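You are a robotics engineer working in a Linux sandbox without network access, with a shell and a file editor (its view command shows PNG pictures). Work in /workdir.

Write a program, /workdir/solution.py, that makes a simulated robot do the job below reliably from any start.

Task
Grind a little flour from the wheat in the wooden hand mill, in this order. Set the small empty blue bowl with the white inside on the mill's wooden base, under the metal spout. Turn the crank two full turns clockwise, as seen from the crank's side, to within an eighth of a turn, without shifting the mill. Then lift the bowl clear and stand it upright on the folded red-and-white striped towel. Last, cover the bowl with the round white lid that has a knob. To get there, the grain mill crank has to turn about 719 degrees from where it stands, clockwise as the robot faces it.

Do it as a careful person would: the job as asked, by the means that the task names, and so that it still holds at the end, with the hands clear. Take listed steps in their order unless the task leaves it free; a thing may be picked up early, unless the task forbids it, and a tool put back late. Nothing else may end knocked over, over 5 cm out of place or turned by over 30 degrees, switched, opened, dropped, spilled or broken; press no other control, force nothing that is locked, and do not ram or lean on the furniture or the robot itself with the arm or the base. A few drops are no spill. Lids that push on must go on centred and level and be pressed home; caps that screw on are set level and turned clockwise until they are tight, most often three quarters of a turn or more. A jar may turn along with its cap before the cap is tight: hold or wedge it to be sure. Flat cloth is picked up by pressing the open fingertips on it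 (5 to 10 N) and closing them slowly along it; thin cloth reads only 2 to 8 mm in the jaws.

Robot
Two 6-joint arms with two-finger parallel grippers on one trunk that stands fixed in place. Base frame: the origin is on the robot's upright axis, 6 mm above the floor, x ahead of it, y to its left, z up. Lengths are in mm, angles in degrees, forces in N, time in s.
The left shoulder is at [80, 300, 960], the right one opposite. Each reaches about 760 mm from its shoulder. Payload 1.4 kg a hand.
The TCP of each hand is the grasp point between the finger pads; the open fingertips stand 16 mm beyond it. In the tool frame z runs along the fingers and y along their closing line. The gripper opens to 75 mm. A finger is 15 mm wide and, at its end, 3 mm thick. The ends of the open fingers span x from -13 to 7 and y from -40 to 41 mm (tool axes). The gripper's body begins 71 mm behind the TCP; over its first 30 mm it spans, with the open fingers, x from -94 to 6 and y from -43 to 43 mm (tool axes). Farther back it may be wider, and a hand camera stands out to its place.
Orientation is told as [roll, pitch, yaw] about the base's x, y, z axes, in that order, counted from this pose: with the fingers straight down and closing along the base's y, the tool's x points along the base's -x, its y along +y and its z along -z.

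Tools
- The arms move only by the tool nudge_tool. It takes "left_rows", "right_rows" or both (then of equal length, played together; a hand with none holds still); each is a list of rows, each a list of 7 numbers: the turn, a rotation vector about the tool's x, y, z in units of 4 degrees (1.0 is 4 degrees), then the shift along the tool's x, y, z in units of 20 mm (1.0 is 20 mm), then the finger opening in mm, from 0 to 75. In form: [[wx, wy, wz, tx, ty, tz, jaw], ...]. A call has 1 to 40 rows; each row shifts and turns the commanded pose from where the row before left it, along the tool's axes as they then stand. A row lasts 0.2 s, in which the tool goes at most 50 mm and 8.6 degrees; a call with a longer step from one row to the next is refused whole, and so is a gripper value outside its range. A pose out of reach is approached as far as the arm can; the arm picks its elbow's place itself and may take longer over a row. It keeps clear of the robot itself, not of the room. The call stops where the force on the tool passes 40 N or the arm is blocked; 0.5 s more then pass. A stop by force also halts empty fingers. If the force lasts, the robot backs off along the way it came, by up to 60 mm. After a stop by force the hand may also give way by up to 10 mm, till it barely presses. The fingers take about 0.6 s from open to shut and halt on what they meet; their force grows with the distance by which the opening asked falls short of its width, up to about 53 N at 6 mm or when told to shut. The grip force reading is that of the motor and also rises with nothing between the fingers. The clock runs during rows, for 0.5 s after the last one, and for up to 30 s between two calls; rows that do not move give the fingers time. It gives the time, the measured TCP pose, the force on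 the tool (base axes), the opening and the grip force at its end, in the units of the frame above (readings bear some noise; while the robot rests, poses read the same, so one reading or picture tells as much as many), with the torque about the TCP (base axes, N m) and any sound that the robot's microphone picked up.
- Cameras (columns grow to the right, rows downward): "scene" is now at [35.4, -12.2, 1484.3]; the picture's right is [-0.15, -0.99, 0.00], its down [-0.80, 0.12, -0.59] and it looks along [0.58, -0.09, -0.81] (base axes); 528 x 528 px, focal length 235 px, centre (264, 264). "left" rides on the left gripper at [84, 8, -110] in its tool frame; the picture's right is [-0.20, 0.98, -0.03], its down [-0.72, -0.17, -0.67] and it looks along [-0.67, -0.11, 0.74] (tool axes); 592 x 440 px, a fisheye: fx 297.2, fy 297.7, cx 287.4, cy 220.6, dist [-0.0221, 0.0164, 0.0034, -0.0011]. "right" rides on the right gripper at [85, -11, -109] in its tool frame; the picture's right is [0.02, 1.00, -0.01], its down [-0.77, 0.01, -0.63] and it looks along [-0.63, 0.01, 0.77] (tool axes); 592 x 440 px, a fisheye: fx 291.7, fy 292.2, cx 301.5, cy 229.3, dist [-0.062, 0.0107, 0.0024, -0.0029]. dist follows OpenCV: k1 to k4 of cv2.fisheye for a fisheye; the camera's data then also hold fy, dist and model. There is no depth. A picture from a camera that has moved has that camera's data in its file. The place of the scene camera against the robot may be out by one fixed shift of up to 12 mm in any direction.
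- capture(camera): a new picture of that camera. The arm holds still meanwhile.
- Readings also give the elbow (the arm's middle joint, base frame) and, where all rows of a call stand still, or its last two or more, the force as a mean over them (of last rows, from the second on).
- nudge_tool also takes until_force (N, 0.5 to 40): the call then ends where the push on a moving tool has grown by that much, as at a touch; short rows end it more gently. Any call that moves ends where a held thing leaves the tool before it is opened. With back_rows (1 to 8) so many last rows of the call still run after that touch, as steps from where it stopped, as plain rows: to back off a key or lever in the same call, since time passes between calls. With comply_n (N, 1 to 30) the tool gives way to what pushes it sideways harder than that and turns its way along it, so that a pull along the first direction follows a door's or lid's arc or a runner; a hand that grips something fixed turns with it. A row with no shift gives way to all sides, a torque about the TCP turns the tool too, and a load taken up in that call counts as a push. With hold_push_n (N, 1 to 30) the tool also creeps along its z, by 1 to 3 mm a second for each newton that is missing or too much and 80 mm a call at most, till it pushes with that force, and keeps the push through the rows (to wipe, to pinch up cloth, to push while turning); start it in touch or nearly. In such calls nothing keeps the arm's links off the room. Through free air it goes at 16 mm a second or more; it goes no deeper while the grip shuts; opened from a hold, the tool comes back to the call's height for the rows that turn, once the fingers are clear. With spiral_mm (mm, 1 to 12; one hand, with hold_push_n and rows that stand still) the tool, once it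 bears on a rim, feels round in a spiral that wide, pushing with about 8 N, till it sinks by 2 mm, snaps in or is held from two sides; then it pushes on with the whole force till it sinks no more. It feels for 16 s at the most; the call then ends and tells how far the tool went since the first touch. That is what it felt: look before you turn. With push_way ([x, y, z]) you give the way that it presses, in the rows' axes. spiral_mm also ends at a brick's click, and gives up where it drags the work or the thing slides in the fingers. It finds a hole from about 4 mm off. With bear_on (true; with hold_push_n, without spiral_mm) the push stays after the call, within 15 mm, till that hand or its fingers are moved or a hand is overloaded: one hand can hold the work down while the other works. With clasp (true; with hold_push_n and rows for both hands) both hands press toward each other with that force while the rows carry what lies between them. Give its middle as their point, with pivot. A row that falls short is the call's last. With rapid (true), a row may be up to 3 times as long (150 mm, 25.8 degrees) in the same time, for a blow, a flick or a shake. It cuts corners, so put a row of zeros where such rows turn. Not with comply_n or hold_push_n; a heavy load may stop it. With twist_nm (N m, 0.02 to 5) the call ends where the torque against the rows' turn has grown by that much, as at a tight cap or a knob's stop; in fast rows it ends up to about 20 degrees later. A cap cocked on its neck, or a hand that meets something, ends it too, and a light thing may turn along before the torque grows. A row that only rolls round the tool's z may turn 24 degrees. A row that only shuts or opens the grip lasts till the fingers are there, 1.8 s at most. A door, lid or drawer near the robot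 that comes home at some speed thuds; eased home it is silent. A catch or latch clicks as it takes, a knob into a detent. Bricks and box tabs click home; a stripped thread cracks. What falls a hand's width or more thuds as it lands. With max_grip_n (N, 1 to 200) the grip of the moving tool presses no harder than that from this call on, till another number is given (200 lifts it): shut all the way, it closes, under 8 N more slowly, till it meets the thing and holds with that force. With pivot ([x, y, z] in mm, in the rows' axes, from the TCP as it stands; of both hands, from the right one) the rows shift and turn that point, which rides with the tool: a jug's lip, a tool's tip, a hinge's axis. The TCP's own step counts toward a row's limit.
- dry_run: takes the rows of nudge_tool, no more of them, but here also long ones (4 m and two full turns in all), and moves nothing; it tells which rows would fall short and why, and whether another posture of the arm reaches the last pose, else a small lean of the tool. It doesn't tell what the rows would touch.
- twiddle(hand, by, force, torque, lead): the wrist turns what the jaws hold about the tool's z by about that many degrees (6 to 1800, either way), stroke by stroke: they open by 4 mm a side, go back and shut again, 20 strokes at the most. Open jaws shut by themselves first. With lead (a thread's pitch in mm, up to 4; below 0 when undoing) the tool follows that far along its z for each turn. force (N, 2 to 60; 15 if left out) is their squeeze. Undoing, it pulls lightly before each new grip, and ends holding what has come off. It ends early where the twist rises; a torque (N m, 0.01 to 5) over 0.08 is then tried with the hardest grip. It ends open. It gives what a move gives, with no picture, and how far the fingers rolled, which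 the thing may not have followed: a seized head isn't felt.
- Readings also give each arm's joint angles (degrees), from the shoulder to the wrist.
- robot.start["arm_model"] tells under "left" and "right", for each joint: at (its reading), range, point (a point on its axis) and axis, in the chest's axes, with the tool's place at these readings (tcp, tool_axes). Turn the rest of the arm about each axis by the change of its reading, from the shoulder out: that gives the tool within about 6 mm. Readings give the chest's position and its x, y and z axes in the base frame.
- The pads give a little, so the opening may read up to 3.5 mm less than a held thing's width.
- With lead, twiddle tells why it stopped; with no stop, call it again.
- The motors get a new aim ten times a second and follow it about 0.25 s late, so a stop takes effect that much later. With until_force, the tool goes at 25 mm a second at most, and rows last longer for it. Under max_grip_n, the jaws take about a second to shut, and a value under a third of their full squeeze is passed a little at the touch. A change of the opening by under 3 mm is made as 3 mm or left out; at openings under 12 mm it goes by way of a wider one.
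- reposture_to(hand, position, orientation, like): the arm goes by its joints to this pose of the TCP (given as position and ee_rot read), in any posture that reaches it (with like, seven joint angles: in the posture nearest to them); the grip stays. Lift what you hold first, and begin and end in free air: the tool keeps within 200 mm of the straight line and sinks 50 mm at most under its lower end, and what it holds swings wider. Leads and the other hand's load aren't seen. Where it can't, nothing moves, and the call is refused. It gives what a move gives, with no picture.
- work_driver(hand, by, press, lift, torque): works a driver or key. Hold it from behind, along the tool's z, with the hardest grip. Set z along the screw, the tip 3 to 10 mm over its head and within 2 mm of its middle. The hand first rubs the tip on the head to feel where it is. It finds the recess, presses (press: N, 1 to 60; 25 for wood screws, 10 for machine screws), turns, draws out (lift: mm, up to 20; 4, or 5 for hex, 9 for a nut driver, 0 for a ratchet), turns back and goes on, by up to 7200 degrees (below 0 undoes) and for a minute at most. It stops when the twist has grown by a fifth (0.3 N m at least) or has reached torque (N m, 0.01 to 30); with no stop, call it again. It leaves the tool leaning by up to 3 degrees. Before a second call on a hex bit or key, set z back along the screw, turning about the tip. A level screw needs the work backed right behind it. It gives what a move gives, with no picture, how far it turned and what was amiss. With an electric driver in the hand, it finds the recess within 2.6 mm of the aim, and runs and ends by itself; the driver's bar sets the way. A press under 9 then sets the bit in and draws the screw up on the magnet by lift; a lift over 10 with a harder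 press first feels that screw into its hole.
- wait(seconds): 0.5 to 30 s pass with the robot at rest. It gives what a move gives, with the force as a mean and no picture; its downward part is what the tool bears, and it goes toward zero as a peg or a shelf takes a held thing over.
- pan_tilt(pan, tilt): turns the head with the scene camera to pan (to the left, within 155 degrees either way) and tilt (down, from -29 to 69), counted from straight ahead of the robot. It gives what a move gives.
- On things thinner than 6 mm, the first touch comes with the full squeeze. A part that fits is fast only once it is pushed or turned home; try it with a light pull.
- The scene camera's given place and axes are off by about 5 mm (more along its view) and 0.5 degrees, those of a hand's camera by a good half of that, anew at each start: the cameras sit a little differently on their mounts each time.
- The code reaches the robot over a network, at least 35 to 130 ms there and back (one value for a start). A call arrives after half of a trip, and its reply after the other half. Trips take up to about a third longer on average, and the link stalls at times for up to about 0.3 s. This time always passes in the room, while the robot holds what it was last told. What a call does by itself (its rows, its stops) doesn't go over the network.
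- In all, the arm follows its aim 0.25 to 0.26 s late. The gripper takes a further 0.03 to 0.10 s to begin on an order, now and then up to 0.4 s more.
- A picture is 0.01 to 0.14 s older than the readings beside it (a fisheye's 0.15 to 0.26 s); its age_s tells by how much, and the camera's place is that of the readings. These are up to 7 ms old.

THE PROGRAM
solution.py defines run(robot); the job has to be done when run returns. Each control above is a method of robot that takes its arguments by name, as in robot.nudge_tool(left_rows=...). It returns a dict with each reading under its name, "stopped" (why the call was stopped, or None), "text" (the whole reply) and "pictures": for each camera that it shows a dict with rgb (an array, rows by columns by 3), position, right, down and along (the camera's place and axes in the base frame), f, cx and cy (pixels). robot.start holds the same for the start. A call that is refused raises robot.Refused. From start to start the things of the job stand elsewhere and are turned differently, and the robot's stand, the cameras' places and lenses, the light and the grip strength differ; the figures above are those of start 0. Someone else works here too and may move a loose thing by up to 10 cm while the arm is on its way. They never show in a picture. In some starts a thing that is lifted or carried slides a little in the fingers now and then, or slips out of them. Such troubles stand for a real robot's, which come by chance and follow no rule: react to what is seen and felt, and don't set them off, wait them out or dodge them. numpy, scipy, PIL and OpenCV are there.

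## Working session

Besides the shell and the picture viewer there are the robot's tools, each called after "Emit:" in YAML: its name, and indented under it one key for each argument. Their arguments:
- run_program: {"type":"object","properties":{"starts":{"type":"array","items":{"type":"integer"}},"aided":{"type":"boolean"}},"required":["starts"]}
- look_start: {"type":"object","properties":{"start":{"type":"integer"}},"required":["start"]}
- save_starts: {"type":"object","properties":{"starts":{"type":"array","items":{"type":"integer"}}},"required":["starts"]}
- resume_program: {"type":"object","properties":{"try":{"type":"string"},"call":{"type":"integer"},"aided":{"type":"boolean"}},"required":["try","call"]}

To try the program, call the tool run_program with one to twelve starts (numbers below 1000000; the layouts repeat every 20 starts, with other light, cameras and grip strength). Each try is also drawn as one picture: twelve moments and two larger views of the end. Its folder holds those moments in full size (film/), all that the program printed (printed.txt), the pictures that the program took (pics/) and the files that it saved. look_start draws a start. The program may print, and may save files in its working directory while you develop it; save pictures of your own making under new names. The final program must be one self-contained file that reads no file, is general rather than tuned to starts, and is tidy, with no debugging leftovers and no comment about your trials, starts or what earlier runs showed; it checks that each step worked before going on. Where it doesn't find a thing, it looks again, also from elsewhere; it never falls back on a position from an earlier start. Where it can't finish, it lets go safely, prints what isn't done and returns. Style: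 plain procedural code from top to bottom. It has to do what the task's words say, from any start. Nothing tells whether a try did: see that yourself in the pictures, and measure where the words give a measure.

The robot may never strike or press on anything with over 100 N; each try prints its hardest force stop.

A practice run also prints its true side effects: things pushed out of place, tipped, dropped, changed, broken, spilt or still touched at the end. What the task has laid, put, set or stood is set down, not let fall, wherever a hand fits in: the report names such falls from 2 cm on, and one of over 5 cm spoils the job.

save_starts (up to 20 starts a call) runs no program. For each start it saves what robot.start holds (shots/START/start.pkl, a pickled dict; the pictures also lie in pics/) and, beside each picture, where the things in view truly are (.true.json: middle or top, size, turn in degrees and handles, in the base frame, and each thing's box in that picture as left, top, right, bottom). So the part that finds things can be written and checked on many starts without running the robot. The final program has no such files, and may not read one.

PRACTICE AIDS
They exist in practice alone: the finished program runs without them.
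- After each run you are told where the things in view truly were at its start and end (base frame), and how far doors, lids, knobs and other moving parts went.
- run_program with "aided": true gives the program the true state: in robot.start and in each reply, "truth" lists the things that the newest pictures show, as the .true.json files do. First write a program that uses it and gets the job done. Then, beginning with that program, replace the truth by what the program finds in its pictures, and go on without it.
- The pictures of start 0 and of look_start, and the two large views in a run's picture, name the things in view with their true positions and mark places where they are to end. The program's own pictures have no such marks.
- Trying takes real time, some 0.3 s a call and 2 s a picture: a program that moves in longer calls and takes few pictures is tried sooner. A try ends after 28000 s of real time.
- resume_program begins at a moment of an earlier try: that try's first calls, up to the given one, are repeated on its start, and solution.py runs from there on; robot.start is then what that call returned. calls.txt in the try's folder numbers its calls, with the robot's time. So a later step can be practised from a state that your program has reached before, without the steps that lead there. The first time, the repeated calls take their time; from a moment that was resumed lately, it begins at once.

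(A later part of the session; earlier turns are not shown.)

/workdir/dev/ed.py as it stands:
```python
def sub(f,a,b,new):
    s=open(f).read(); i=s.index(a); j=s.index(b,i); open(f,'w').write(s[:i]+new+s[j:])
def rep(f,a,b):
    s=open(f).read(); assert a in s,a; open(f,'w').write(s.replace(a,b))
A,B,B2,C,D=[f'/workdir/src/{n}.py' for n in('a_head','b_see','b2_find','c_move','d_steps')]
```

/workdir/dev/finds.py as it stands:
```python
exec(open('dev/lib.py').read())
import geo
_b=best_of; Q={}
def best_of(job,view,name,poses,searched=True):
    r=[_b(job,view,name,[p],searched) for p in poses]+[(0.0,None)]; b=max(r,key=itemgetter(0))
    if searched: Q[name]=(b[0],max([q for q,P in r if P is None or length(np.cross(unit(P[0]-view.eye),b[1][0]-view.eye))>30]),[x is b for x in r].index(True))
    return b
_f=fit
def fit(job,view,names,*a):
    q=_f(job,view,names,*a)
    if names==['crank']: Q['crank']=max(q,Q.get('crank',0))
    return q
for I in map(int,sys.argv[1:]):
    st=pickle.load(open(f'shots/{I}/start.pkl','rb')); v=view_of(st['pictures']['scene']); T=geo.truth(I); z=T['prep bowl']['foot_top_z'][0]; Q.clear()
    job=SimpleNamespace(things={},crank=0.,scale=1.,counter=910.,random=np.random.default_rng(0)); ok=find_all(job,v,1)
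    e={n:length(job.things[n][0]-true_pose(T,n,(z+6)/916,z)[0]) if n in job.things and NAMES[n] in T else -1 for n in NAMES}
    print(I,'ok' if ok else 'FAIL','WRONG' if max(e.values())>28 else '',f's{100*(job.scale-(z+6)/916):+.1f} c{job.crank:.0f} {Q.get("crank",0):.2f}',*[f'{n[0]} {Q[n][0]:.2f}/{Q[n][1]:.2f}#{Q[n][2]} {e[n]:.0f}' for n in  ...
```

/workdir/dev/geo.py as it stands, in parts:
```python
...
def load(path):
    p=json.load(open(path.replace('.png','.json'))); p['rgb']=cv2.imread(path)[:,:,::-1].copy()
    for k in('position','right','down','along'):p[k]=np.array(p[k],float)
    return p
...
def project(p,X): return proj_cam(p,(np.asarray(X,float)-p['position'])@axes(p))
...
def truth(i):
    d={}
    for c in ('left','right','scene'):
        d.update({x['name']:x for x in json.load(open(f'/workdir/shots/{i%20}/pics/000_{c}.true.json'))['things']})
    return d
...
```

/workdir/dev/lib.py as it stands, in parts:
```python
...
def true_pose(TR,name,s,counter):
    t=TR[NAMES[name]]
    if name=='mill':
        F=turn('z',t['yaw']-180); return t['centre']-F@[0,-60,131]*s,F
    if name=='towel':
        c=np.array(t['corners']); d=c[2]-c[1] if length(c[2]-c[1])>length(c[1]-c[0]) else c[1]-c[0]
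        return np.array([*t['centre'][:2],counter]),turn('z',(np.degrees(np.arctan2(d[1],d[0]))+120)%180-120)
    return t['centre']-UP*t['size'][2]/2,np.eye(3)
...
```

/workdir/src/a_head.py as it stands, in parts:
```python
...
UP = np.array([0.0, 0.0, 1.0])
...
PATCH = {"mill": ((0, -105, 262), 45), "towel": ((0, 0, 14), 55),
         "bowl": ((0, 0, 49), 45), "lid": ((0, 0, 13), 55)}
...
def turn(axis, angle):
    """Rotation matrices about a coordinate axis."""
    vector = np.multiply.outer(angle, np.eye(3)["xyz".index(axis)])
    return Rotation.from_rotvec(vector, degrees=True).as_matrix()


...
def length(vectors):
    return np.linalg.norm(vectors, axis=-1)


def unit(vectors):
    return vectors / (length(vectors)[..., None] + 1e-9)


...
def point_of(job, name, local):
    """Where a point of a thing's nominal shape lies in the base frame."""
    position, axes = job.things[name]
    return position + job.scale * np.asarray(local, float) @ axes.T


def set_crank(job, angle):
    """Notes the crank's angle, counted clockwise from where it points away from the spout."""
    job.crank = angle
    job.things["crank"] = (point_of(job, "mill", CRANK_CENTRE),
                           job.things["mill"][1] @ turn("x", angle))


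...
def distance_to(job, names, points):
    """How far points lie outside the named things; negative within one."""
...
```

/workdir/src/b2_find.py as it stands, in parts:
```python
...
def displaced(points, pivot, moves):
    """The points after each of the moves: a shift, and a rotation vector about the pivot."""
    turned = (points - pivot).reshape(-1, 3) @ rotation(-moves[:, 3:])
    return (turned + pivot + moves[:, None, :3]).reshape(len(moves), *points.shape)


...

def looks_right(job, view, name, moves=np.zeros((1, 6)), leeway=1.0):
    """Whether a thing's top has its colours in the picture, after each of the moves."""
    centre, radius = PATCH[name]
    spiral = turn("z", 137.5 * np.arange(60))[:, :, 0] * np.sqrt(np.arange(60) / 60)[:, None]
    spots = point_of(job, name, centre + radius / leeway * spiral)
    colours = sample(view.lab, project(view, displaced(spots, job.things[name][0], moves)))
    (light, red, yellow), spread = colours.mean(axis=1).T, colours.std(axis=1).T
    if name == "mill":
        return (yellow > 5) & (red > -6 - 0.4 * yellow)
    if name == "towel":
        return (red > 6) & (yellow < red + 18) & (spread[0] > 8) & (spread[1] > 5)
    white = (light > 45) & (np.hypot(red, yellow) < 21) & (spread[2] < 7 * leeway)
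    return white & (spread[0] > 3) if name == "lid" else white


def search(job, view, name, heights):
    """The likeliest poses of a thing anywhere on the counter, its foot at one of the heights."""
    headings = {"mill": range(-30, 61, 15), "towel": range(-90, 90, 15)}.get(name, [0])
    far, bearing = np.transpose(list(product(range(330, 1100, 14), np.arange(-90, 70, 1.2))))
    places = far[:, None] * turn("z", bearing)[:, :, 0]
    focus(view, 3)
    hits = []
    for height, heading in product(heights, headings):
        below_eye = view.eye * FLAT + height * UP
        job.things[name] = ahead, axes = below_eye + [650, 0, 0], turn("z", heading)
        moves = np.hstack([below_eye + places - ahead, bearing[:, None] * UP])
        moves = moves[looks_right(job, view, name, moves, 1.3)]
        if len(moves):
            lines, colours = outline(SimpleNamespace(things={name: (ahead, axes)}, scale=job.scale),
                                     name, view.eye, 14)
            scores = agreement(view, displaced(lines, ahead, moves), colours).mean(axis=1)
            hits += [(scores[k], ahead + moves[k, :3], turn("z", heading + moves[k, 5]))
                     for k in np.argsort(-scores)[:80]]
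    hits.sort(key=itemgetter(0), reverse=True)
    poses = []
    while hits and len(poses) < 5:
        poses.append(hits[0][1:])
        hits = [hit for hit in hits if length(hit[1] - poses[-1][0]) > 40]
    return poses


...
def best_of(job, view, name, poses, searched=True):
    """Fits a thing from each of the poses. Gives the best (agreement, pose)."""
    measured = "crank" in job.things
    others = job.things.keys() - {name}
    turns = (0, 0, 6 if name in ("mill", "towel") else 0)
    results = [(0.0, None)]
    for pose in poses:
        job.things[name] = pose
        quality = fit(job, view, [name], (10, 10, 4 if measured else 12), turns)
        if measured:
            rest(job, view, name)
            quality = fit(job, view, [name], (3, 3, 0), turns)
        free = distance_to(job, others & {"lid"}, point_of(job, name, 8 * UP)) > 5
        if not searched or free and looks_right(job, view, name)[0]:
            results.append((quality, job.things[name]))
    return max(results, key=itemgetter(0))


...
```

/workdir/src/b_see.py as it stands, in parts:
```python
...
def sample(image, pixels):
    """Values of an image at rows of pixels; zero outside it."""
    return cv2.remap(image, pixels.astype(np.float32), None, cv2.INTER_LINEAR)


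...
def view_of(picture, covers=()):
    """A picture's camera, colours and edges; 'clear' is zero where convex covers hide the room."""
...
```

```bash
cd /workdir && cat src/d_steps.py
```

```text
# ---------------------------------------------------------------- planning grasps

def stand_off(job, axes, back, aside, up):
    """A way back from where the tool points, out from under the spout, and up."""
    return up * UP + aside * job.things["mill"][1][:, 1] - back * unit(axes[..., 2] * FLAT)


def grasps(job, name):
    """Tool poses in a thing's own frame that hold it, each with a cost."""
    found = []
    for tilt in range(25, 74, 3):
        axes = turn("y", -tilt) @ FINGERS_DOWN
        cost = ((tilt - 46) / 12) ** 2
        if name == "lid":
            found.append((cost, (job.scale * KNOB_HEIGHT * UP - axes @ KNOB_IN_HAND, axes)))
            continue
        for side in (1, -1):
            wall = np.array([0, side * BOWL_WALL, TOP["bowl"]]) * job.scale - 10 * UP
            found.append((cost, (wall, turn("x", -side * BOWL_FLARE) @ axes)))
    return found


def reach_for(job, arm, name, grasp, foot, support, near=None):
    """The best (cost, tool pose) that has a round thing's foot at a point, with the given grasp.

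    The thing may be turned about its own axis. If it is to be set on a support, it may also be
    tipped a little where the reach demands it. 'near' favours an orientation of the tool.
    """
    spin, tip = np.transpose(list(product(range(0, 360, 4), range(0, 25 if support else 1, 3))))
    heading = np.degrees(np.arctan2(grasp[1][1, 2], grasp[1][0, 2]))
    allowance = tip[:, None] * (turn("z", spin) @ [-0.4, 0, 0.3])
    positions = foot + turn("z", spin - heading) @ grasp[0] + allowance
    axes = turn("z", spin) @ turn("y", -tip) @ turn("z", -heading) @ grasp[1]
    cost = np.full(len(spin), 3000.0)
    able = slack(inverse(arm.base, positions, axes) - arm.bias) > 0
    if able.any():
        stops = [positions[able] + stand_off(job, axes[able], *way)
                 for way in [(0, 0, 0), RETREAT, *STAND_OFFS[support]]]
        cost[able] = 0.3 * tip[able] + 0.05 * tip[able] ** 2 + np.max(
            [awkwardness(job, arm, stop, axes[able], name) for stop in stops], axis=0)
    if near is not None:
        cost += 0.25 * length(rotation_vector(near.T @ axes))
    best = np.argmin(cost)
    return cost[best], (positions[best], axes[best])


def place_on(job, support):
    """The point of a support on which a load's foot is to stand."""
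    return point_of(job, support, [*job.spots[support], TOP[support]])


def plan_transfer(job, name, foot, support):
    """The (cost, arm, grasp) that best suits both picking a thing up and setting it down."""
    plans = []
    for arm, (cost, grasp) in product(job.arms, grasps(job, name)):
        cost += reach_for(job, arm, name, grasp, job.things[name][0], None)[0]
        if not plans or cost < min(plan[0] for plan in plans):
            plans.append((cost + reach_for(job, arm, name, grasp, foot, support)[0], arm, grasp))
    return min(plans, key=itemgetter(0))


def choose_towel_spot(job):
    """Picks the spot nearest to the towel's middle that both bowl and lid can be brought to."""
    middle, axes = job.things["towel"]
    ways = [(unit((arm.base - middle) * FLAT) @ axes)[:2] for arm in job.arms]
    spots = [np.zeros(2)] + [far * way for far in (14, 27, 38) for way in [*ways, unit(sum(ways))]]
    least = np.inf
    for spot in spots:
        foot = point_of(job, "towel", [*spot, TOP["towel"]])
        cost = (length(spot) / 12) ** 3
        if cost + 3 < least:
            cost += plan_transfer(job, "bowl", foot, "towel")[0]
            cost += plan_transfer(job, "lid", foot + job.scale * TOP["bowl"] * UP, "bowl")[0]
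            if cost < least:
                least, job.spots["towel"] = cost, spot


# ---------------------------------------------------------------- picking up and setting down

def holds(job, arm, name):
    low, high = GRIP_WIDTH[name]
    return low < job.reply[arm.name + "_width"] < high


def approach(job, arm, name, support=None):
    """Nears a thing, or brings it near its support, looking again and again.

    Gives the tool pose at which to grip it or let it go; None if something is amiss.
    """
    axes = None
    for stage in range(5):
        foot = place_on(job, support) if support else job.things[name][0]
        cost, (position, axes) = reach_for(job, arm, name, arm.grasp, foot, support, axes)
        if cost >= 2000:
            return None
        hover = position + stand_off(job, axes, *STAND_OFFS[support][stage > 0])
        if stage == 4 or stage > 1 and length(hover - tool_pose(job, arm)[0]) < 9:
            return position, axes
        if not travel(job, arm, inverse(arm.base, hover, axes)):
            return None
        trim(job, arm, hover, 5 if stage else 10)
        if not look(job, arm, support or name, 6 if stage else 15):
            return None


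def grip(job, arm, name, position, axes):
    """Comes down on a thing and shuts the fingers on it."""
    above = position + 32 * UP
    if not (glide(job, arm, above, axes) and trim(job, arm, above, 5)
            and glide(job, arm, position, axes, 5) and trim(job, arm, position, 2.5, 6)):
        return False
    set_jaw(job, arm, 0, SQUEEZE[name])
    return holds(job, arm, name)


def lower(job, arm, position, axes):
    """Lowers a load that should rest with the tool at about this pose, until it does rest:
    the hand then sinks no more, or the wrist gives way."""
    glide(job, arm, position + 20 * UP, axes, 5)
    pressed, free_lean = 0, lean_of(tool_pose(job, arm)[1])
    for _ in range(14):
        before = tool_pose(job, arm)[0]
        if not shift(job, arm, 0.7 * (position - before) * FLAT - 5 * UP, 3):
            return
        after, after_axes = tool_pose(job, arm)
        height, sunk = (after - position)[2], (before - after)[2]
        pressed = pressed + 5 - sunk if sunk < 2.5 else 0
        bent = pressed > 0 and height < 6 and free_lean - lean_of(after_axes) > 1.6
        if bent or pressed > np.clip(7 + 2 * height, 3, 20):
            break
    shift(job, arm, 6 * UP)


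def transfer(job, name, support):
    """Picks a thing up and sets it on a support, or else back where it stood."""
    _, arm, arm.grasp = plan_transfer(job, name, place_on(job, support), support)
    arm.jaw = OPENING[name]
    origin = approach(job, arm, name)
    if origin is None:
        return
    if grip(job, arm, name, *origin):
        arm.load, origin, model = name, tool_pose(job, arm), (arm.base, arm.bias)
        arm.grasp = relative((job.things[name][0], origin[1] @ arm.grasp[1].T), origin)
        lifted = origin[0] + 22 * UP
        goal = (shift(job, arm, 22 * UP, 6) and trim(job, arm, lifted, 5) and holds(job, arm, name)
                and approach(job, arm, name, support))
        if not goal:
            job.reply = job.robot.wait(seconds=1)
        if not goal and holds(job, arm, name):
            goal, (arm.base, arm.bias) = origin, model
            travel(job, arm, inverse(arm.base, lifted, origin[1]))
        if holds(job, arm, name):
            lower(job, arm, *goal)
        job.things[name] = load_pose(job, arm)[0], STANDING
    arm.load = None
    set_jaw(job, arm, OPENING[name])
    shift(job, arm, stand_off(job, tool_pose(job, arm)[1], *RETREAT))


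def survey(job):
    """Folds the arms away and finds all the things with the scene camera."""
    for attempt, glance in enumerate((0, 15, -15, 0)):
        if attempt:
            job.reply = job.robot.pan_tilt(pan=job.pan + glance, tilt=job.tilt)
        sights = [position for position, _ in job.things.values()]
        if len(sights) < len(PARTS):
            sights += list(turn("z", job.pan + np.arange(-20, 31, 10)) @ [680, 0, job.counter])
        for arm in sorted(job.arms, key=lambda arm: -length(tool_pose(job, arm)[0] - arm.base)):
            park(job, arm, np.array(sights), 2 * attempt)
        if find_all(job, scene_view(job), 1 - 0.1 * attempt):
            return True
    return False


def stands_on(job, name, support, extra=0):
    off = length((job.things[name][0] - place_on(job, support)) * FLAT)
    return off < LEEWAY[support] + extra


def put(job, name, support):
    """Sets a thing on a support until the scene camera shows it standing there."""
    for extra in (4, 0, 2, 4, 4):
        if stands_on(job, name, support, extra):
            return True
        if support == "towel":
            choose_towel_spot(job)
        if support == "bowl" and not put(job, "bowl", "towel"):
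            return False
        transfer(job, name, support)
        if not survey(job):
            return False
    return stands_on(job, name, support, 4)


# ---------------------------------------------------------------- grinding

def stroke_poses(job, style, start, end):
    """Tool poses that hold the crank's handle and roll with it from one angle to another."""
    tilt, roll = style
    angles = np.linspace(start, end, int(abs(end - start) / 5) + 2)
    frames = job.things["mill"][1] @ turn("x", angles)
    axes = frames @ turn("x", roll - (start + end) / 2) @ turn("y", -tilt) @ FINGERS_DOWN
    handles = job.things["crank"][0] - CRANK_RADIUS * job.scale * frames[:, :, 1]
    return handles - axes @ HANDLE_IN_HAND, axes


def plan_crank(job):
    """The (cost, arm, style) that best suits strokes all round the crank's circle."""
    back = -70 * job.things["mill"][1][:, 0]
    plans = []
    for arm, style in product(job.arms, product(range(45, 81, 5), range(-30, 31, 15))):
        strokes = [stroke_poses(job, style, start, start + 90)
                   for start in job.crank + np.arange(0, 360, 90)]
        strokes += [(positions[[0, -1]] + back, axes[[0, -1]]) for positions, axes in strokes[::3]]
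        cost = awkwardness(job, arm, *map(np.concatenate, zip(*strokes)), "crank").max()
        plans.append((cost + ((style[0] - 62) / 10) ** 2, arm, style))
    return min(plans, key=itemgetter(0))


def stroke(job, arm, style, end):
    """Grips the crank's handle, turns it on to an angle and lets go."""
    positions, axes = stroke_poses(job, style, job.crank, end)
    if not glide(job, arm, positions[0], axes[0], 12):
        return False
    look(job, arm, "crank", 7)
    positions, axes = stroke_poses(job, style, job.crank, end)
    if not trim(job, arm, positions[0], 2.5):
        return False
    set_jaw(job, arm, 0, SQUEEZE["crank"])
    turned = False
    if holds(job, arm, "crank"):
        start, start_axes = tool_pose(job, arm)
        path = inverse(arm.base, positions - positions[0] + start, axes @ axes[0].T @ start_axes)
        turned = play(job, arm, path[1:]) and holds(job, arm, "crank")
        position, axes = tool_pose(job, arm)
        set_crank(job, crank_angle(job, position + axes @ HANDLE_IN_HAND))
    set_jaw(job, arm, OPENING["crank"])
    return turned


def work_crank(job, goal):
    """Turns the crank toward an angle in strokes of about a quarter of a turn."""
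    _, arm, style = plan_crank(job)
    arm.jaw = OPENING["crank"]
    axle = job.things["mill"][1][:, 0]
    ends = np.linspace(job.crank, goal, int(abs(goal - job.crank) / 95) + 2)[1:]
    for back, doubt in ((115, 15), (65, 6)):
        positions, axes = stroke_poses(job, style, job.crank, ends[0])
        if not (travel(job, arm, inverse(arm.base, positions[0] - back * axle, axes[0]))
                and look(job, arm, "crank", doubt)):
            return
    find(job, scene_view(job), "bowl", 1)
    if not stands_on(job, "bowl", "mill", 10):
        return
    for end in ends:
        if not stroke(job, arm, style, end):
            break
    shift(job, arm, -70 * axle)


def grind(job):
    """Turns the crank twice round, until the scene camera shows it where it began."""
    goal, place = job.crank + 720, job.things["mill"][0]
    for _ in range(5):
        if not put(job, "bowl", "mill"):
            return False
        work_crank(job, goal)
        if not survey(job):
            return False
        if length(job.things["mill"][0] - place) > 10:
            print("Not as asked: the mill has shifted.")
        if abs(job.crank - goal) < 25:
            return True
    return False


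# ---------------------------------------------------------------- the job

def run(robot):
    pan, tilt = robot.start["head pan, tilt"]
    pictures = robot.start["pictures"]
    job = SimpleNamespace(
        robot=robot, reply=robot.start, random=np.random.default_rng(0), pan=pan, tilt=tilt,
        eye=np.array(pictures["scene"]["position"]), things={}, crank=0.0, scale=1.0,
        counter=FLOOR + COUNTER_HEIGHT, spots=dict.fromkeys(TOP, (0, 0)),
        arms=[SimpleNamespace(name=name, base=base, bias=np.zeros(6), jaw=75.0,
                              load=None, grasp=None) for name, base in ARM_BASE.items()])
    for arm in job.arms:
        position, axes = read_pose(job, arm)
        arm.lens = (pictures[arm.name]["position"] - position) @ axes

    raise_hands(job)
    if not survey(job):
        print("Not done: nothing was begun, as not all of mill, bowl, towel and lid were found.")
    elif not put(job, "bowl", "mill"):
        print("Not done: setting the bowl under the spout, and all that follows it.")
    elif not grind(job):
        print("Not done: the two turns of the crank, standing the bowl on the towel, covering it.")
    elif not put(job, "bowl", "towel"):
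        print("Not done: standing the bowl on the towel, and covering it.")
    elif not put(job, "lid", "bowl"):
        print("Not done: covering the bowl.")
    else:
        print("The flour is ground, and the bowl stands covered on the towel.")
```

```bash
cd /workdir && cat /tmp/finds.txt | sort -n | head -100; cat dev/lib.py; cat dev/build.sh
```

```text
0 FAIL  s+0.3 c0 0.27 m 0.86/0.00#0 20
1 FAIL  s+0.4 c-0 0.96 l 0.67/0.00#2 -1 m 0.85/0.00#4 -1
2 ok  s+0.6 c-1 0.89 b 1.32/0.40#0 9 l 1.18/0.94#3 13 t 1.32/0.73#3 14 m 0.93/0.00#2 11
3 ok  s-0.1 c-4 0.52 b 1.19/0.53#1 12 l 1.56/1.12#1 12 t 1.13/0.50#0 11 m 0.81/0.00#1 17
4 FAIL  s+0.2 c-1 0.95 l 0.63/0.56#2 -1 m 0.96/0.00#3 13
5 ok  s+0.8 c-1 0.89 b 1.20/0.71#1 8 l 1.44/0.62#1 10 t 1.18/0.63#0 9 m 0.84/0.00#2 9
6 ok WRONG s+0.4 c-0 0.69 b 1.12/0.41#0 9 l 1.14/0.61#0 395 t 1.19/1.14#3 11 m 0.97/0.00#4 11
7 ok  s-0.1 c-1 0.57 b 1.18/0.38#2 14 l 1.39/0.68#3 16 t 1.41/0.56#4 19 m 0.97/0.00#1 22
8 FAIL  s+0.3 c-2 1.04 l 0.76/0.67#3 -1 m 0.95/0.00#0 8
9 FAIL  s+4.7 c0 0.00 m 0.39/0.32#3 -1
10 ok  s+0.2 c1 0.82 b 1.44/0.64#1 12 l 1.51/1.04#1 13 t 1.35/0.69#0 12 m 0.98/0.00#0 11
11 ok WRONG s+0.2 c-1 1.06 b 1.11/0.57#1 18 l 1.42/0.66#1 23 t 1.36/0.62#0 29 m 0.75/0.00#0 23
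12 FAIL  s+0.7 c-0 0.75 l 0.53/0.47#2 -1 m 0.99/0.00#1 5
13 FAIL  s+0.5 c0 0.27 m 0.73/0.34#2 13
14 FAIL  s+0.5 c0 0.94 l 0.96/0.00#2 -1 m 1.01/0.00#0 7
15 ok  s-0.1 c-0 0.96 b 1.35/0.58#0 7 l 1.42/0.71#1 6 t 1.43/1.29#0 6 m 1.00/0.00#0 7
16 FAIL  s+5.0 c0 0.00 m 0.37/0.33#0 -1
17 ok WRONG s+0.7 c-0 0.88 b 1.18/0.64#0 9 l 1.12/0.75#1 375 t 1.26/1.02#3 16 m 0.94/0.00#4 13
18 FAIL  s+0.7 c-1 0.97 l 0.79/0.65#1 -1 m 1.07/0.00#2 13
19 ok  s+0.7 c-0 1.17 b 1.24/0.52#1 13 l 1.37/0.76#2 19 t 1.44/0.91#0 19 m 1.00/0.00#0 16
200 FAIL  s+1.3 c0 0.36 m 0.95/0.00#4 17
201 FAIL  s-0.1 c1 0.86 l 1.00/1.00#0 -1 m 0.80/0.00#0 -1
202 ok WRONG s-0.4 c-2 1.10 b 1.29/0.77#0 12 l 1.18/1.16#1 284 t 1.47/0.51#1 10 m 0.98/0.00#0 15
203 FAIL  s-0.1 c0 0.55 m 0.95/0.00#2 18
204 FAIL  s+0.9 c-2 0.93 l 0.66/0.53#3 -1 m 0.98/0.00#3 16
206 ok WRONG s+0.5 c1 0.63 b 1.15/0.43#0 10 l 1.16/0.61#1 375 t 1.26/1.12#2 9 m 0.89/0.00#4 4
207 ok  s+0.4 c0 0.61 b 1.29/0.69#0 10 l 1.45/0.73#3 13 t 1.35/0.63#4 14 m 0.92/0.00#1 7
208 FAIL  s+0.4 c-2 1.04 l 0.57/0.33#2 -1 m 0.91/0.00#0 6
209 FAIL  s+4.7 c0 0.00 m 0.29/0.28#4 -1
210 ok  s+0.8 c2 0.81 b 1.19/0.68#0 25 l 1.40/1.00#1 27 t 1.42/0.47#1 27 m 0.95/0.00#0 24
211 ok  s+0.6 c-1 0.91 b 1.24/0.00#1 6 l 1.45/0.67#1 11 t 1.26/0.53#3 11 m 0.76/0.00#3 13
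212 FAIL  s+0.8 c-1 0.83 l 0.52/0.46#2 -1 m 1.04/0.00#2 11
213 FAIL  s+0.5 c0 0.17 m 0.66/0.00#0 8
214 FAIL  s+0.4 c-1 0.85 l 0.87/0.52#3 -1 m 0.93/0.00#0 14
215 ok  s+0.3 c-0 0.87 b 1.34/0.56#0 4 l 1.43/0.75#2 5 t 1.34/1.17#4 5 m 0.95/0.00#0 5
216 FAIL  s+5.0 c0 0.00 m 0.34/0.31#4 -1
217 ok WRONG s+0.0 c1 0.80 b 1.01/0.71#0 12 l 1.13/0.82#1 363 t 1.23/1.00#0 19 m 0.90/0.00#0 18
218 FAIL  s+0.1 c0 0.95 l 0.61/0.00#1 -1 m 1.06/0.42#0 10
219 ok  s-0.2 c-0 1.08 b 1.27/0.68#1 8 l 1.46/0.60#3 9 t 1.38/0.63#0 9 m 0.98/0.00#3 9
220 FAIL  s-0.4 c0 0.25 m 0.87/0.00#0 15
222 ok  s-0.7 c-0 0.91 b 1.30/0.62#0 15 l 1.21/0.85#3 17 t 1.38/0.68#1 19 m 0.87/0.00#0 17
223 ok  s+0.3 c-4 0.62 b 1.30/0.68#1 12 l 1.57/1.18#1 14 t 1.25/0.61#2 17 m 0.75/0.00#1 20
224 FAIL  s+0.5 c-1 0.98 l 1.05/0.71#0 -1 m 1.02/0.00#0 11
225 ok  s+0.8 c-0 1.04 b 1.20/0.62#1 8 l 1.41/0.00#2 9 t 1.34/0.74#2 9 m 1.09/0.00#0 9
226 FAIL  s+0.6 c0 0.67 l 0.81/0.00#2 -1 m 0.94/0.00#3 6
227 ok  s+0.4 c1 0.63 b 1.28/0.00#2 6 l 1.45/0.73#0 8 t 1.38/0.62#2 9 m 1.03/0.00#1 13
229 FAIL  s+4.7 c0 0.00 m 0.39/0.33#0 -1
230 ok  s+0.1 c1 0.81 b 1.22/0.43#0 14 l 1.48/0.00#3 18 t 1.39/0.00#0 12 m 1.01/0.00#1 9
232 FAIL  s+0.2 c-1 0.82 l 0.65/0.00#3 -1 m 0.94/0.00#4 10
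234 FAIL  s+0.2 c-1 0.99 l 0.93/0.57#3 -1 m 1.01/0.00#1 12
237 ok WRONG s+1.1 c-0 0.88 b 1.27/0.74#0 10 l 1.20/0.74#0 353 t 1.26/1.05#1 10 m 0.98/0.00#1 6
238 FAIL  s+0.3 c-0 0.93 l 0.88/0.83#1 -1 m 0.99/0.00#4 7
239 ok  s+0.7 c-0 1.00 b 1.06/0.46#1 14 l 1.51/0.66#0 15 t 1.26/0.68#0 22 m 1.01/0.00#2 18
240 FAIL  s+0.3 c0 0.32 m 0.91/0.00#0 8
242 ok  s+0.1 c-1 0.86 b 1.36/0.75#0 4 l 1.22/1.20#4 4 t 1.26/0.00#0 4 m 0.91/0.00#4 6
243 FAIL  s+0.6 c0 0.49 m 0.81/0.00#0 16
244 ok WRONG s+0.6 c-1 1.02 b 1.11/0.66#0 12 l 1.21/0.64#1 346 t 1.31/0.93#0 11 m 0.99/0.00#0 9
245 ok  s+0.9 c-0 1.00 b 1.17/0.66#1 13 l 1.46/0.70#0 14 t 1.26/0.91#0 13 m 1.01/0.00#0 13
246 ok WRONG s-0.1 c1 0.69 b 1.12/0.40#0 8 l 1.12/0.78#4 388 t 1.28/1.02#0 9 m 0.98/0.00#4 7
247 ok  s-0.0 c-0 0.59 b 1.17/0.76#2 5 l 1.44/1.15#3 9 t 1.34/0.62#0 9 m 0.93/0.00#1 12
249 FAIL  s+4.7 c0 0.00 m 0.35/0.28#2 -1
250 ok  s+0.2 c1 0.83 b 1.14/0.72#1 10 l 1.47/1.03#0 12 t 1.35/0.71#0 12 m 0.96/0.00#4 10
252 FAIL  s+0.1 c-1 0.77 l 0.63/0.45#2 -1 m 0.99/0.00#3 5
254 FAIL  s+0.4 c-1 1.00 l 0.98/0.63#3 -1 m 1.01/0.00#3 7
257 FAIL  s+1.1 c2 0.72 l 0.97/0.70#1 -1 m 0.82/0.00#1 14
258 FAIL  s-0.2 c-0 1.04 l 0.94/0.69#2 -1 m 1.04/0.00#4 13
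259 ok  s+0.3 c0 0.97 b 1.17/0.73#1 3 l 1.51/1.06#1 6 t 1.26/0.87#1 5 m 0.88/0.00#0 5
260 FAIL  s+0.1 c0 0.29 m 0.96/0.00#0 17
262 ok  s+0.1 c-0 0.81 b 1.17/0.58#0 2 l 1.24/1.07#3 5 t 1.25/0.00#2 6 m 0.84/0.00#3 4
263 ok  s+0.3 c-3 0.63 b 1.28/0.42#0 11 l 1.52/0.78#1 8 t 1.27/0.66#0 11 m 0.79/0.00#0 15
264 FAIL  s+0.7 c-0 0.83 l 0.69/0.68#2 -1 m 1.01/0.00#3 13
265 ok  s+0.8 c0 1.01 b 1.32/0.57#0 11 l 1.43/0.89#3 13 t 1.34/0.82#1 13 m 1.10/0.00#0 11
266 ok WRONG s-0.1 c1 0.75 b 1.19/0.48#0 4 l 1.15/0.91#4 386 t 1.25/1.08#0 8 m 0.97/0.00#4 5
267 ok  s-0.9 c0 0.64 b 1.26/0.73#0 15 l 1.34/0.86#0 18 t 1.36/0.60#4 21 m 0.99/0.00#2 13
269 FAIL  s+4.7 c0 0.00 m 0.29/0.28#0 -1
272 FAIL  s+0.4 c-0 0.81 l 1.03/0.54#1 -1 m 0.92/0.00#1 8
277 FAIL  s-0.1 c-0 0.74 l 1.07/0.74#0 -1 m 0.83/0.00#0 13
278 FAIL  s+0.4 c0 0.96 l 0.78/0.76#4 -1 m 1.10/0.00#0 9
279 ok  s+0.1 c-0 1.02 b 1.20/0.64#1 6 l 1.47/0.67#1 9 t 1.19/0.73#0 13 m 0.99/0.00#0 9
6705 ok  s+0.6 c-2 0.95 b 1.22/0.81#1 8 l 1.38/0.56#0 8 t 1.24/0.00#4 7 m 0.88/0.00#1 4
import sys,pickle,glob,time; sys.path.insert(0,'dev')
exec(''.join(open(f'src/{f}.py').read() for f in('a_head','b_see','b2_find','c_move','d_steps')))
np.set_printoptions(precision=1,suppress=True,linewidth=200)
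NAMES={'bowl':'prep bowl','lid':'cereal dispenser lid','towel':'folded tea towel','mill':'grain mill'}
def true_pose(TR,name,s,counter):
    t=TR[NAMES[name]]
    if name=='mill':
        F=turn('z',t['yaw']-180); return t['centre']-F@[0,-60,131]*s,F
    if name=='towel':
        c=np.array(t['corners']); d=c[2]-c[1] if length(c[2]-c[1])>length(c[1]-c[0]) else c[1]-c[0]
        return np.array([*t['centre'][:2],counter]),turn('z',(np.degrees(np.arctan2(d[1],d[0]))+120)%180-120)
    return t['centre']-UP*t['size'][2]/2,np.eye(3)
def draw(job,v,text='',k=1,centre=None,size=None):
    im=cv2.resize((255*(cv2.cvtColor(v.lab,cv2.COLOR_Lab2BGR).clip(0,1))**.8).astype(np.uint8),None,fx=k,fy=k,interpolation=cv2.INTER_CUBIC)
    focus(v,.9)
    for name in job.things:
        L,C=outline(job,name,v.eye,5 if v.dist else 9)
        if not len(L): continue
        a=agreement(v,L[None],C)[0]
        for u,g in zip(project(v,L.mean(1)),a):
            if g!=0: cv2.circle(im,tuple((((u+.5)*k-.5)*8).astype(int).tolist()),11 if v.dist else 7,(0,255,0) if g>.25 else (255,0,255),-1,shift=3)
    if centre is not None: im=cv2.getRectSubPix(im,size,tuple(np.round(project(v,centre)*k)+.5))
    if v.dist: im=im[::-1,::-1].copy()
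    cv2.putText(im,text,(3,14),0,.5,(0,255,255),1); return im
def sheet(T,cols,sc=1,out='dev/t.png'):
    T=[cv2.resize(t,T[0].shape[1::-1]) for t in T]
    while len(T)%cols:T.append(T[0]*0)
    cv2.imwrite(out,cv2.resize(np.vstack([np.hstack(T[i:i+cols]) for i in range(0,len(T),cols)]),None,fx=sc,fy=sc,interpolation=cv2.INTER_AREA))
def entry(l,seed=0):
    v=SimpleNamespace(**l['view']); v.clear=v.clear.astype(np.float32); v.lab=cv2.cvtColor(v.rgb.astype(np.float32)/255,cv2.COLOR_RGB2Lab); v.edges=edge_field(v)
    job=SimpleNamespace(things=dict(l['things']),scale=l['scale'],counter=l['counter'],crank=l['crank'],random=np.random.default_rng(seed),reply=l['reply'],skew=l['skew'],lens=l.get('lens'),jaw=l.get('jaw'))
    return job,v

import copy
def load_log(run):
    return pickle.load(open(glob.glob(f'runs/{run}')[0]+'/log.pkl','rb'))
def revive(l,key='job',seed=0):
    job=SimpleNamespace(**copy.deepcopy(l[key])); job.random=np.random.default_rng(seed)
    job.robot=SimpleNamespace(wait=lambda **k:job.reply,capture=lambda camera:{'pictures':{camera:l['picture']}})
    arm=next((a for a in job.arms if a.name==l.get('arm')),None)
    return job,arm
def view_for(job,arm): return hand_view(job,arm) if arm else scene_view(job)
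cd /workdir; cat src/a_head.py src/b_see.py src/b2_find.py src/c_move.py src/d_steps.py > solution.py
[ "$1" = final ] || cat dev/stub.py >> solution.py
python -m py_compile solution.py && wc solution.py
```

```bash
cd /workdir && python -c "
import cv2,numpy as np
I=[cv2.imread(f'shots/{i}/pics/000_scene.png') for i in (6,17,244,202)]
I=[cv2.resize(i[40:330,60:470],None,fx=1.8,fy=1.8,interpolation=cv2.INTER_CUBIC) for i in I]
cv2.imwrite('dev/t.jpg',np.vstack([np.hstack(I[:2]),np.hstack(I[2:])]))
"
```

```text
(no output)
```

View /workdir/dev/t.jpg

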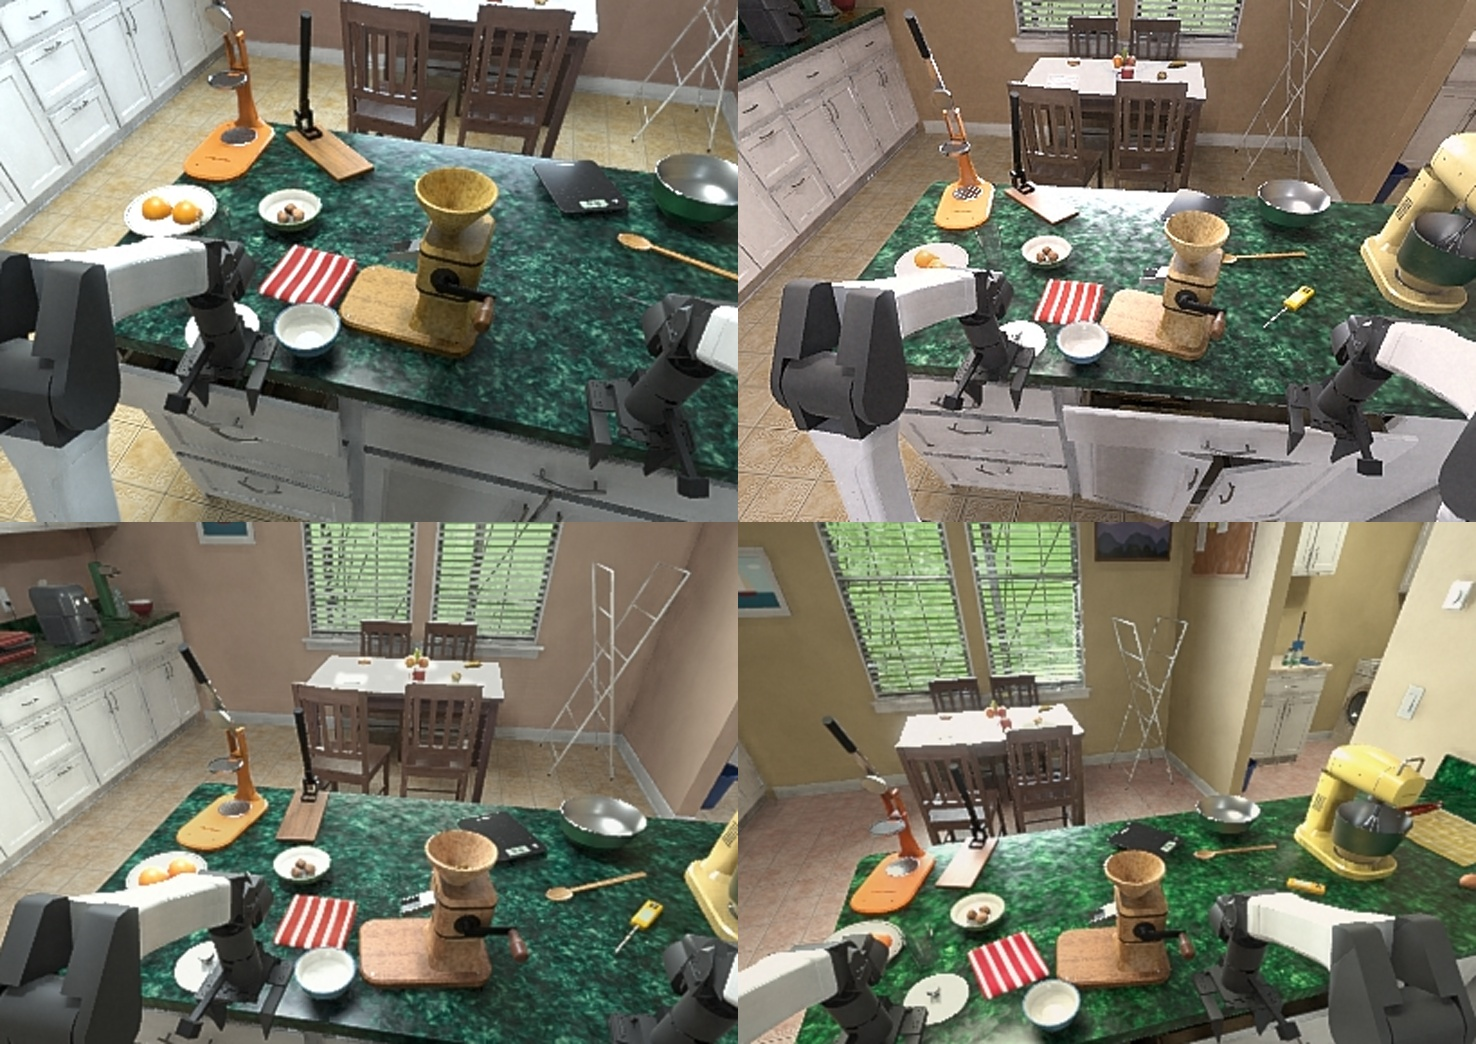

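```bash
cd /workdir && cat > dev/lidc.py <<'E'
exec(open('dev/lib.py').read())
import geo
def stats(job,view,name):
    centre, radius = PATCH[name]
    spiral = turn("z", 137.5 * np.arange(60))[:, :, 0] * np.sqrt(np.arange(60) / 60)[:, None]
    spots = point_of(job, name, centre + radius * spiral)
    c = sample(view.lab, project(view, spots[None]))[0]
    return np.r_[c.mean(0),c.std(0)]
for I in map(int,sys.argv[1:]):
    st=pickle.load(open(f'shots/{I}/start.pkl','rb')); v=view_of(st['pictures']['scene']); T=geo.truth(I); z=T['prep bowl']['foot_top_z'][0]; s=(z+6)/916
    job=SimpleNamespace(things={'mill':true_pose(T,'mill',s,z)} if 'grain mill' in T else {},crank=0.,scale=s,counter=z,random=np.random.default_rng(0))
    if not job.things: continue
    set_crank(job,0); out=[]
    for p in search(job,v,'lid',z+np.array([0,60])):
        q,P=best_of(job,v,'lid',[p],False)
        if q>.85:
            near=min(T,key=lambda n:length(np.cross(unit(P[0]-v.eye),T[n]['centre']-v.eye)) if 'centre' in T[n] else 1e9)
            out.append(f'{near[-10:]} {q:.2f} {stats(job,v,"lid")}')
    print(I,' | '.join(out),flush=True)
E
(python dev/lidc.py 2 3 6 10 17 201 202 206 217 222 223 224 > /tmp/a.txt & python dev/lidc.py 237 242 244 246 247 250 259 262 266 272 277 6705 > /tmp/b.txt; wait; cat /tmp/a.txt /tmp/b.txt)
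```

```text
2 walnut 1.10 [89.2  2.7  5.3 16.2  4.2  7.7] | walnut 1.10 [89.2  2.8  5.3 16.3  4.3  7.8] | prep bowl 1.05 [96.3  0.8 -1.   4.7  1.5  1.1] | penser lid 1.16 [86.6  5.4 -3.1 12.8  1.   1.4] | penser lid 1.16 [86.7  5.4 -3.1 12.7  1.   1.4]
3 penser lid 1.56 [80.8  1.1  1.4 11.8  0.8  0.8] | penser lid 1.56 [80.8  1.1  1.4 11.7  0.8  0.8] | uice glass 1.13 [62.1  2.1  8.4 17.4  1.5  4.7] | uice glass 1.13 [62.1  2.1  8.4 17.4  1.5  4.7] | prep bowl 0.88 [67.9  0.8  4.9  8.6  1.2  1.3]
6  tea towel 1.09 [83.9  0.5  8.7 17.7  4.3  6.8] |  tea towel 1.09 [83.9  0.5  8.7 17.8  4.3  6.8] |  tea towel 1.09 [83.9  0.5  8.7 17.7  4.3  6.8] |  tea towel 1.09 [83.6  0.5  8.7 17.5  4.3  6.8]
10 penser lid 1.51 [95.2 -0.  -0.7 10.2  0.4  1.6] | prep bowl 1.08 [91.7 -0.5 -0.1  7.4  0.9  1.1] |  tea towel 1.16 [83.   1.   5.7 21.   1.4  8.2] | penser lid 1.51 [95.2 -0.  -0.7 10.3  0.4  1.6] |  tea towel 1.16 [83.   1.   5.7 21.   1.4  8.2]
17  tea towel 1.06 [83.8  4.3  9.2 18.2  4.2  6.1] |  tea towel 1.06 [83.9  4.3  9.2 18.1  4.2  6.1] | prep bowl 0.86 [89.5  2.   4.1  7.1  0.9  1.3] |  tea towel 1.06 [84.   4.3  9.2 18.   4.2  6.1]
202 walnut 1.21 [79.5  1.4 15.1 17.1  4.3  4.2] | walnut 1.21 [79.5  1.4 15.1 17.1  4.3  4.2] | penser lid 1.17 [82.  -2.9  8.4 16.   0.3  0.8] | prep bowl 0.88 [85.  -2.6 10.6  7.9  1.2  3.1] | penser lid 1.17 [82.1 -2.9  8.4 15.9  0.3  0.8]
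206  tea towel 1.13 [70.2 -5.1  8.9 21.1  3.5  5.7] |  tea towel 1.13 [70.3 -5.1  8.9 21.   3.5  5.7]
217  tea towel 1.13 [73.3 -4.5 11.9 19.   3.2  4.8] |  tea towel 1.13 [73.5 -4.5 11.9 19.   3.1  4.8]
222 penser lid 1.23 [87.  -0.9 -0.8 15.   0.5  0.7] | walnut 1.16 [67.7  1.2  6.6 13.8  3.5  7.9] | walnut 1.16 [67.7  1.2  6.6 13.9  3.5  7.9] | penser lid 1.23 [86.8 -1.  -0.8 15.5  0.5  0.7]
223 penser lid 1.57 [89.5 -8.5  0.3 14.2  1.8  1. ] | penser lid 1.57 [89.5 -8.5  0.3 14.1  1.8  1. ] | uice glass 1.15 [73.8 -5.7  8.9 19.2  3.5  6. ] | uice glass 1.15 [73.8 -5.7  8.9 19.2  3.5  6. ] | prep bowl 0.90 [78.8 -8.3  3.8 10.5  1.2  1.8]
224 nut bowl 1.00 [75.7 -0.4 10.7 18.4  4.6  4.8] | nut bowl 1.00 [75.7 -0.4 10.7 18.5  4.6  4.8] | nut bowl 1.00 [75.7 -0.4 10.7 18.3  4.7  4.8]
237  tea towel 1.13 [82.6  0.9  9.2 22.5  4.3  6.6] |  tea towel 1.13 [82.5  1.   9.2 22.6  4.3  6.6] | prep bowl 0.90 [92.2 -3.3  6.8  5.7  1.6  3.9] | prep bowl 0.91 [92.4 -3.3  6.7  5.8  1.6  4.1]
242 walnut 1.19 [68.4  1.1  6.1 18.4  2.3  5.9] | walnut 1.19 [68.4  1.1  6.1 18.4  2.3  5.9] | penser lid 1.22 [75.1 -1.  -0.7 18.4  0.5  0.7] | prep bowl 0.85 [74.9 -1.2  2.4  9.3  0.5  1.7] | penser lid 1.22 [75.1 -1.  -0.7 18.5  0.5  0.7]
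244 nut bowl 1.15 [84.4  1.   6.7 20.   3.2  5.3] | nut bowl 1.15 [84.3  1.   6.7 20.   3.2  5.3] | nut bowl 1.14 [84.3  1.   6.7 20.1  3.3  5.3]
246  tea towel 1.13 [70.9  1.7 11.2 16.   3.2  6. ] |  tea towel 1.13 [70.9  1.7 11.2 16.   3.2  6. ] |  tea towel 1.13 [71.2  1.7 11.1 16.7  3.2  6. ] |  tea towel 1.13 [71.1  1.7 11.1 16.2  3.2  6. ]
247 penser lid 1.44 [95.5 -0.3  0.4 12.3  0.7  0.7] |  tea towel 1.15 [72.7  1.2  8.3 15.2  3.1  5.7] |  tea towel 1.15 [72.7  1.2  8.2 15.2  3.1  5.7] | penser lid 1.44 [95.5 -0.3  0.4 12.3  0.7  0.7]
250 penser lid 1.46 [80.5  2.7  2.1 11.4  1.1  1. ] | penser lid 1.46 [80.5  2.6  2.1 11.4  1.1  1. ] |  tea towel 1.01 [60.1  4.9  9.4 14.4  2.   5.2] |  tea towel 1.01 [60.   4.9  9.4 14.4  2.   5.2] | prep bowl 0.96 [63.8  2.7  5.4  7.8  1.2  1.4]
259 penser lid 1.50 [87.6 -2.3  1.1 14.2  0.8  0.8] | penser lid 1.50 [87.6 -2.3  1.1 14.1  0.8  0.8] |  tea towel 1.04 [75.7 -0.6  9.  21.2  3.2  5.5] |  tea towel 1.04 [75.7 -0.6  9.  21.2  3.2  5.5]
262 walnut 1.06 [67.  -3.9  9.4 14.3  2.4  6.8] | walnut 1.06 [67.  -3.9  9.4 14.3  2.4  6.8] | penser lid 1.24 [82.2 -5.6  0.4 14.9  0.7  0.8] | penser lid 1.24 [82.2 -5.6  0.4 15.   0.7  0.8]
266  tea towel 1.16 [78.6 -1.9 11.  23.3  2.1  5.3] |  tea towel 1.16 [78.5 -1.9 11.  23.4  2.2  5.3] | prep bowl 0.89 [87.  -4.3  7.3  6.8  2.   3.3] | prep bowl 0.89 [87.8 -4.3  7.1  7.   1.9  3.6] |  tea towel 1.16 [78.6 -1.9 11.  23.4  2.2  5.3]
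272  tea towel 0.99 [74.8  2.5  9.7 18.3  4.7  4.9] |  tea towel 0.99 [74.7  2.5  9.7 18.3  4.7  4.9]
277  tea towel 1.07 [65.6 -1.9  0.1 17.2  3.3  6.2] |  tea towel 1.07 [65.7 -1.9  0.1 17.3  3.3  6.2]
6705 penser lid 1.37 [92.7 -8.4 -7.3  8.3  0.8  0.6] | penser lid 1.37 [92.8 -8.4 -7.3  8.3  0.8  0.6] |  tea towel 0.97 [81.3 -6.8 -0.7 14.7  1.6  7.7] |  tea towel 0.97 [81.4 -6.8 -0.7 14.7  1.6  7.7]
```

```bash
cd /workdir && cat > /tmp/e.py <<'E'
exec(open('dev/ed.py').read())
sub(B2,'def looks_right(','def search(','''def likeness(job, view, name, moves=np.zeros((1, 6)), leeway=1.0):
    """How well, from 0 to 1, a thing's top has its colours after each of the moves."""
    centre, radius = PATCH[name]
    spiral = turn("z", 137.5 * np.arange(60))[:, :, 0] * np.sqrt(np.arange(60) / 60)[:, None]
    spots = point_of(job, name, centre + radius / leeway * spiral)
    colours = sample(view.lab, project(view, displaced(spots, job.things[name][0], moves)))
    (light, red, yellow), spread = colours.mean(axis=1).T, colours.std(axis=1).T
    if name == "mill":
        return (yellow > 5) & (red > -6 - 0.4 * yellow)
    if name == "towel":
        return (red > 6) & (yellow < red + 18) & (spread[0] > 8) & (spread[1] > 5)
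    white = (light > 45) & (np.hypot(red, yellow) < 21) & (spread[2] < 7 * leeway)
    plain = np.clip(1.45 - np.hypot(*spread[1:]) / 7, 0, 1)
    return white * (spread[0] > 3) * plain if name == "lid" else white


''')
rep(B2,'moves = moves[looks_right(job, view, name, moves, 1.3)]','moves = moves[likeness(job, view, name, moves, 1.3) > 0.5]')
rep(B2,'while hits and len(poses) < 5:','while hits and len(poses) < 7:')
rep(B2,'''        free = distance_to(job, others & {"lid"}, point_of(job, name, 8 * UP)) > 5
        if not searched or free and looks_right(job, view, name)[0]:
            results.append((quality, job.things[name]))
''','''        if searched:
            free = distance_to(job, others & {"lid"}, point_of(job, name, 8 * UP)) > 5
            quality *= free * likeness(job, view, name)[0]
        results.append((quality, job.things[name]))
''')
E
cat dev/ed.py; python /tmp/e.py; grep -n "def search" -B4 -A2 src/b2_find.py; grep -n looks_right src/*.py dev/*.py
```

```text
def sub(f,a,b,new):
    s=open(f).read(); i=s.index(a); j=s.index(b,i); open(f,'w').write(s[:i]+new+s[j:])
def rep(f,a,b):
    s=open(f).read(); assert a in s,a; open(f,'w').write(s.replace(a,b))
A,B,B2,C,D=[f'/workdir/src/{n}.py' for n in('a_head','b_see','b2_find','c_move','d_steps')]
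118-    plain = np.clip(1.45 - np.hypot(*spread[1:]) / 7, 0, 1)
119-    return white * (spread[0] > 3) * plain if name == "lid" else white
120-
121-
122:def search(job, view, name, heights):
123-    """The likeliest poses of a thing anywhere on the counter, its foot at one of the heights."""
124-    headings = {"mill": range(-30, 61, 15), "towel": range(-90, 90, 15)}.get(name, [0])
```

```bash
cd /workdir && (python dev/finds.py 2 3 6 17 202 206 217 222 223 > /tmp/a.txt & python dev/finds.py 237 242 244 246 247 262 266 277 6705 > /tmp/b.txt; wait; cat /tmp/a.txt /tmp/b.txt)
```

```text
2 ok  s+0.6 c-1 0.90 b 1.32/0.46#0 9 l 1.18/0.94#1 13 t 1.32/0.73#0 14 m 0.93/0.00#2 11
3 ok  s-0.1 c-5 0.52 b 1.19/0.53#1 12 l 1.56/0.85#1 12 t 1.11/0.50#3 12 m 0.81/0.00#1 20
6 FAIL  s+0.4 c0 0.69 l 0.54/0.36#5 -1 m 0.97/0.00#4 12
17 FAIL  s+0.7 c-0 0.89 l 0.75/0.45#2 -1 m 0.94/0.00#4 14
202 ok  s-0.4 c-3 1.09 b 1.29/0.74#0 12 l 1.16/0.92#3 9 t 1.47/0.81#2 10 m 0.98/0.00#0 17
206 FAIL  s+0.5 c1 0.66 l 0.65/0.57#5 -1 m 0.89/0.00#4 3
217 FAIL  s+0.3 c0 0.81 l 0.80/0.73#4 -1 m 0.90/0.00#6 18
222 ok  s-0.7 c-1 0.92 b 1.30/0.62#0 15 l 1.21/0.85#1 17 t 1.38/0.68#3 19 m 0.87/0.34#0 16
223 ok  s+0.3 c-4 0.62 b 1.30/0.68#1 12 l 1.57/0.82#0 14 t 1.25/0.60#6 17 m 0.75/0.36#1 22
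237 FAIL  s+0.8 c-1 0.88 l 0.65/0.63#0 -1 m 0.99/0.00#5 7
242 ok  s+0.1 c-1 0.86 b 1.36/0.75#0 4 l 1.22/0.81#2 4 t 1.26/0.45#0 4 m 0.91/0.00#4 8
244 FAIL  s+0.6 c-1 1.02 l 0.69/0.64#0 -1 m 0.99/0.00#0 10
246 FAIL  s+0.5 c0 0.71 l 0.67/0.56#2 -1 m 0.98/0.00#5 7
247 ok  s-0.0 c-1 0.57 b 1.17/0.76#2 5 l 1.44/0.60#2 9 t 1.35/0.62#0 9 m 0.93/0.00#1 14
262 ok  s+0.1 c-1 0.82 b 1.17/0.58#0 2 l 1.24/0.80#2 5 t 1.25/0.53#4 7 m 0.84/0.37#3 6
266 FAIL  s-0.1 c1 0.76 l 0.81/0.74#2 -1 m 0.97/0.00#4 4
277 FAIL  s-0.1 c-1 0.75 l 0.75/0.72#2 -1 m 0.83/0.00#0 14
6705 ok  s+0.6 c-3 0.96 b 1.22/0.81#1 8 l 1.38/0.56#1 8 t 1.24/0.86#4 7 m 0.88/0.00#1 4
```

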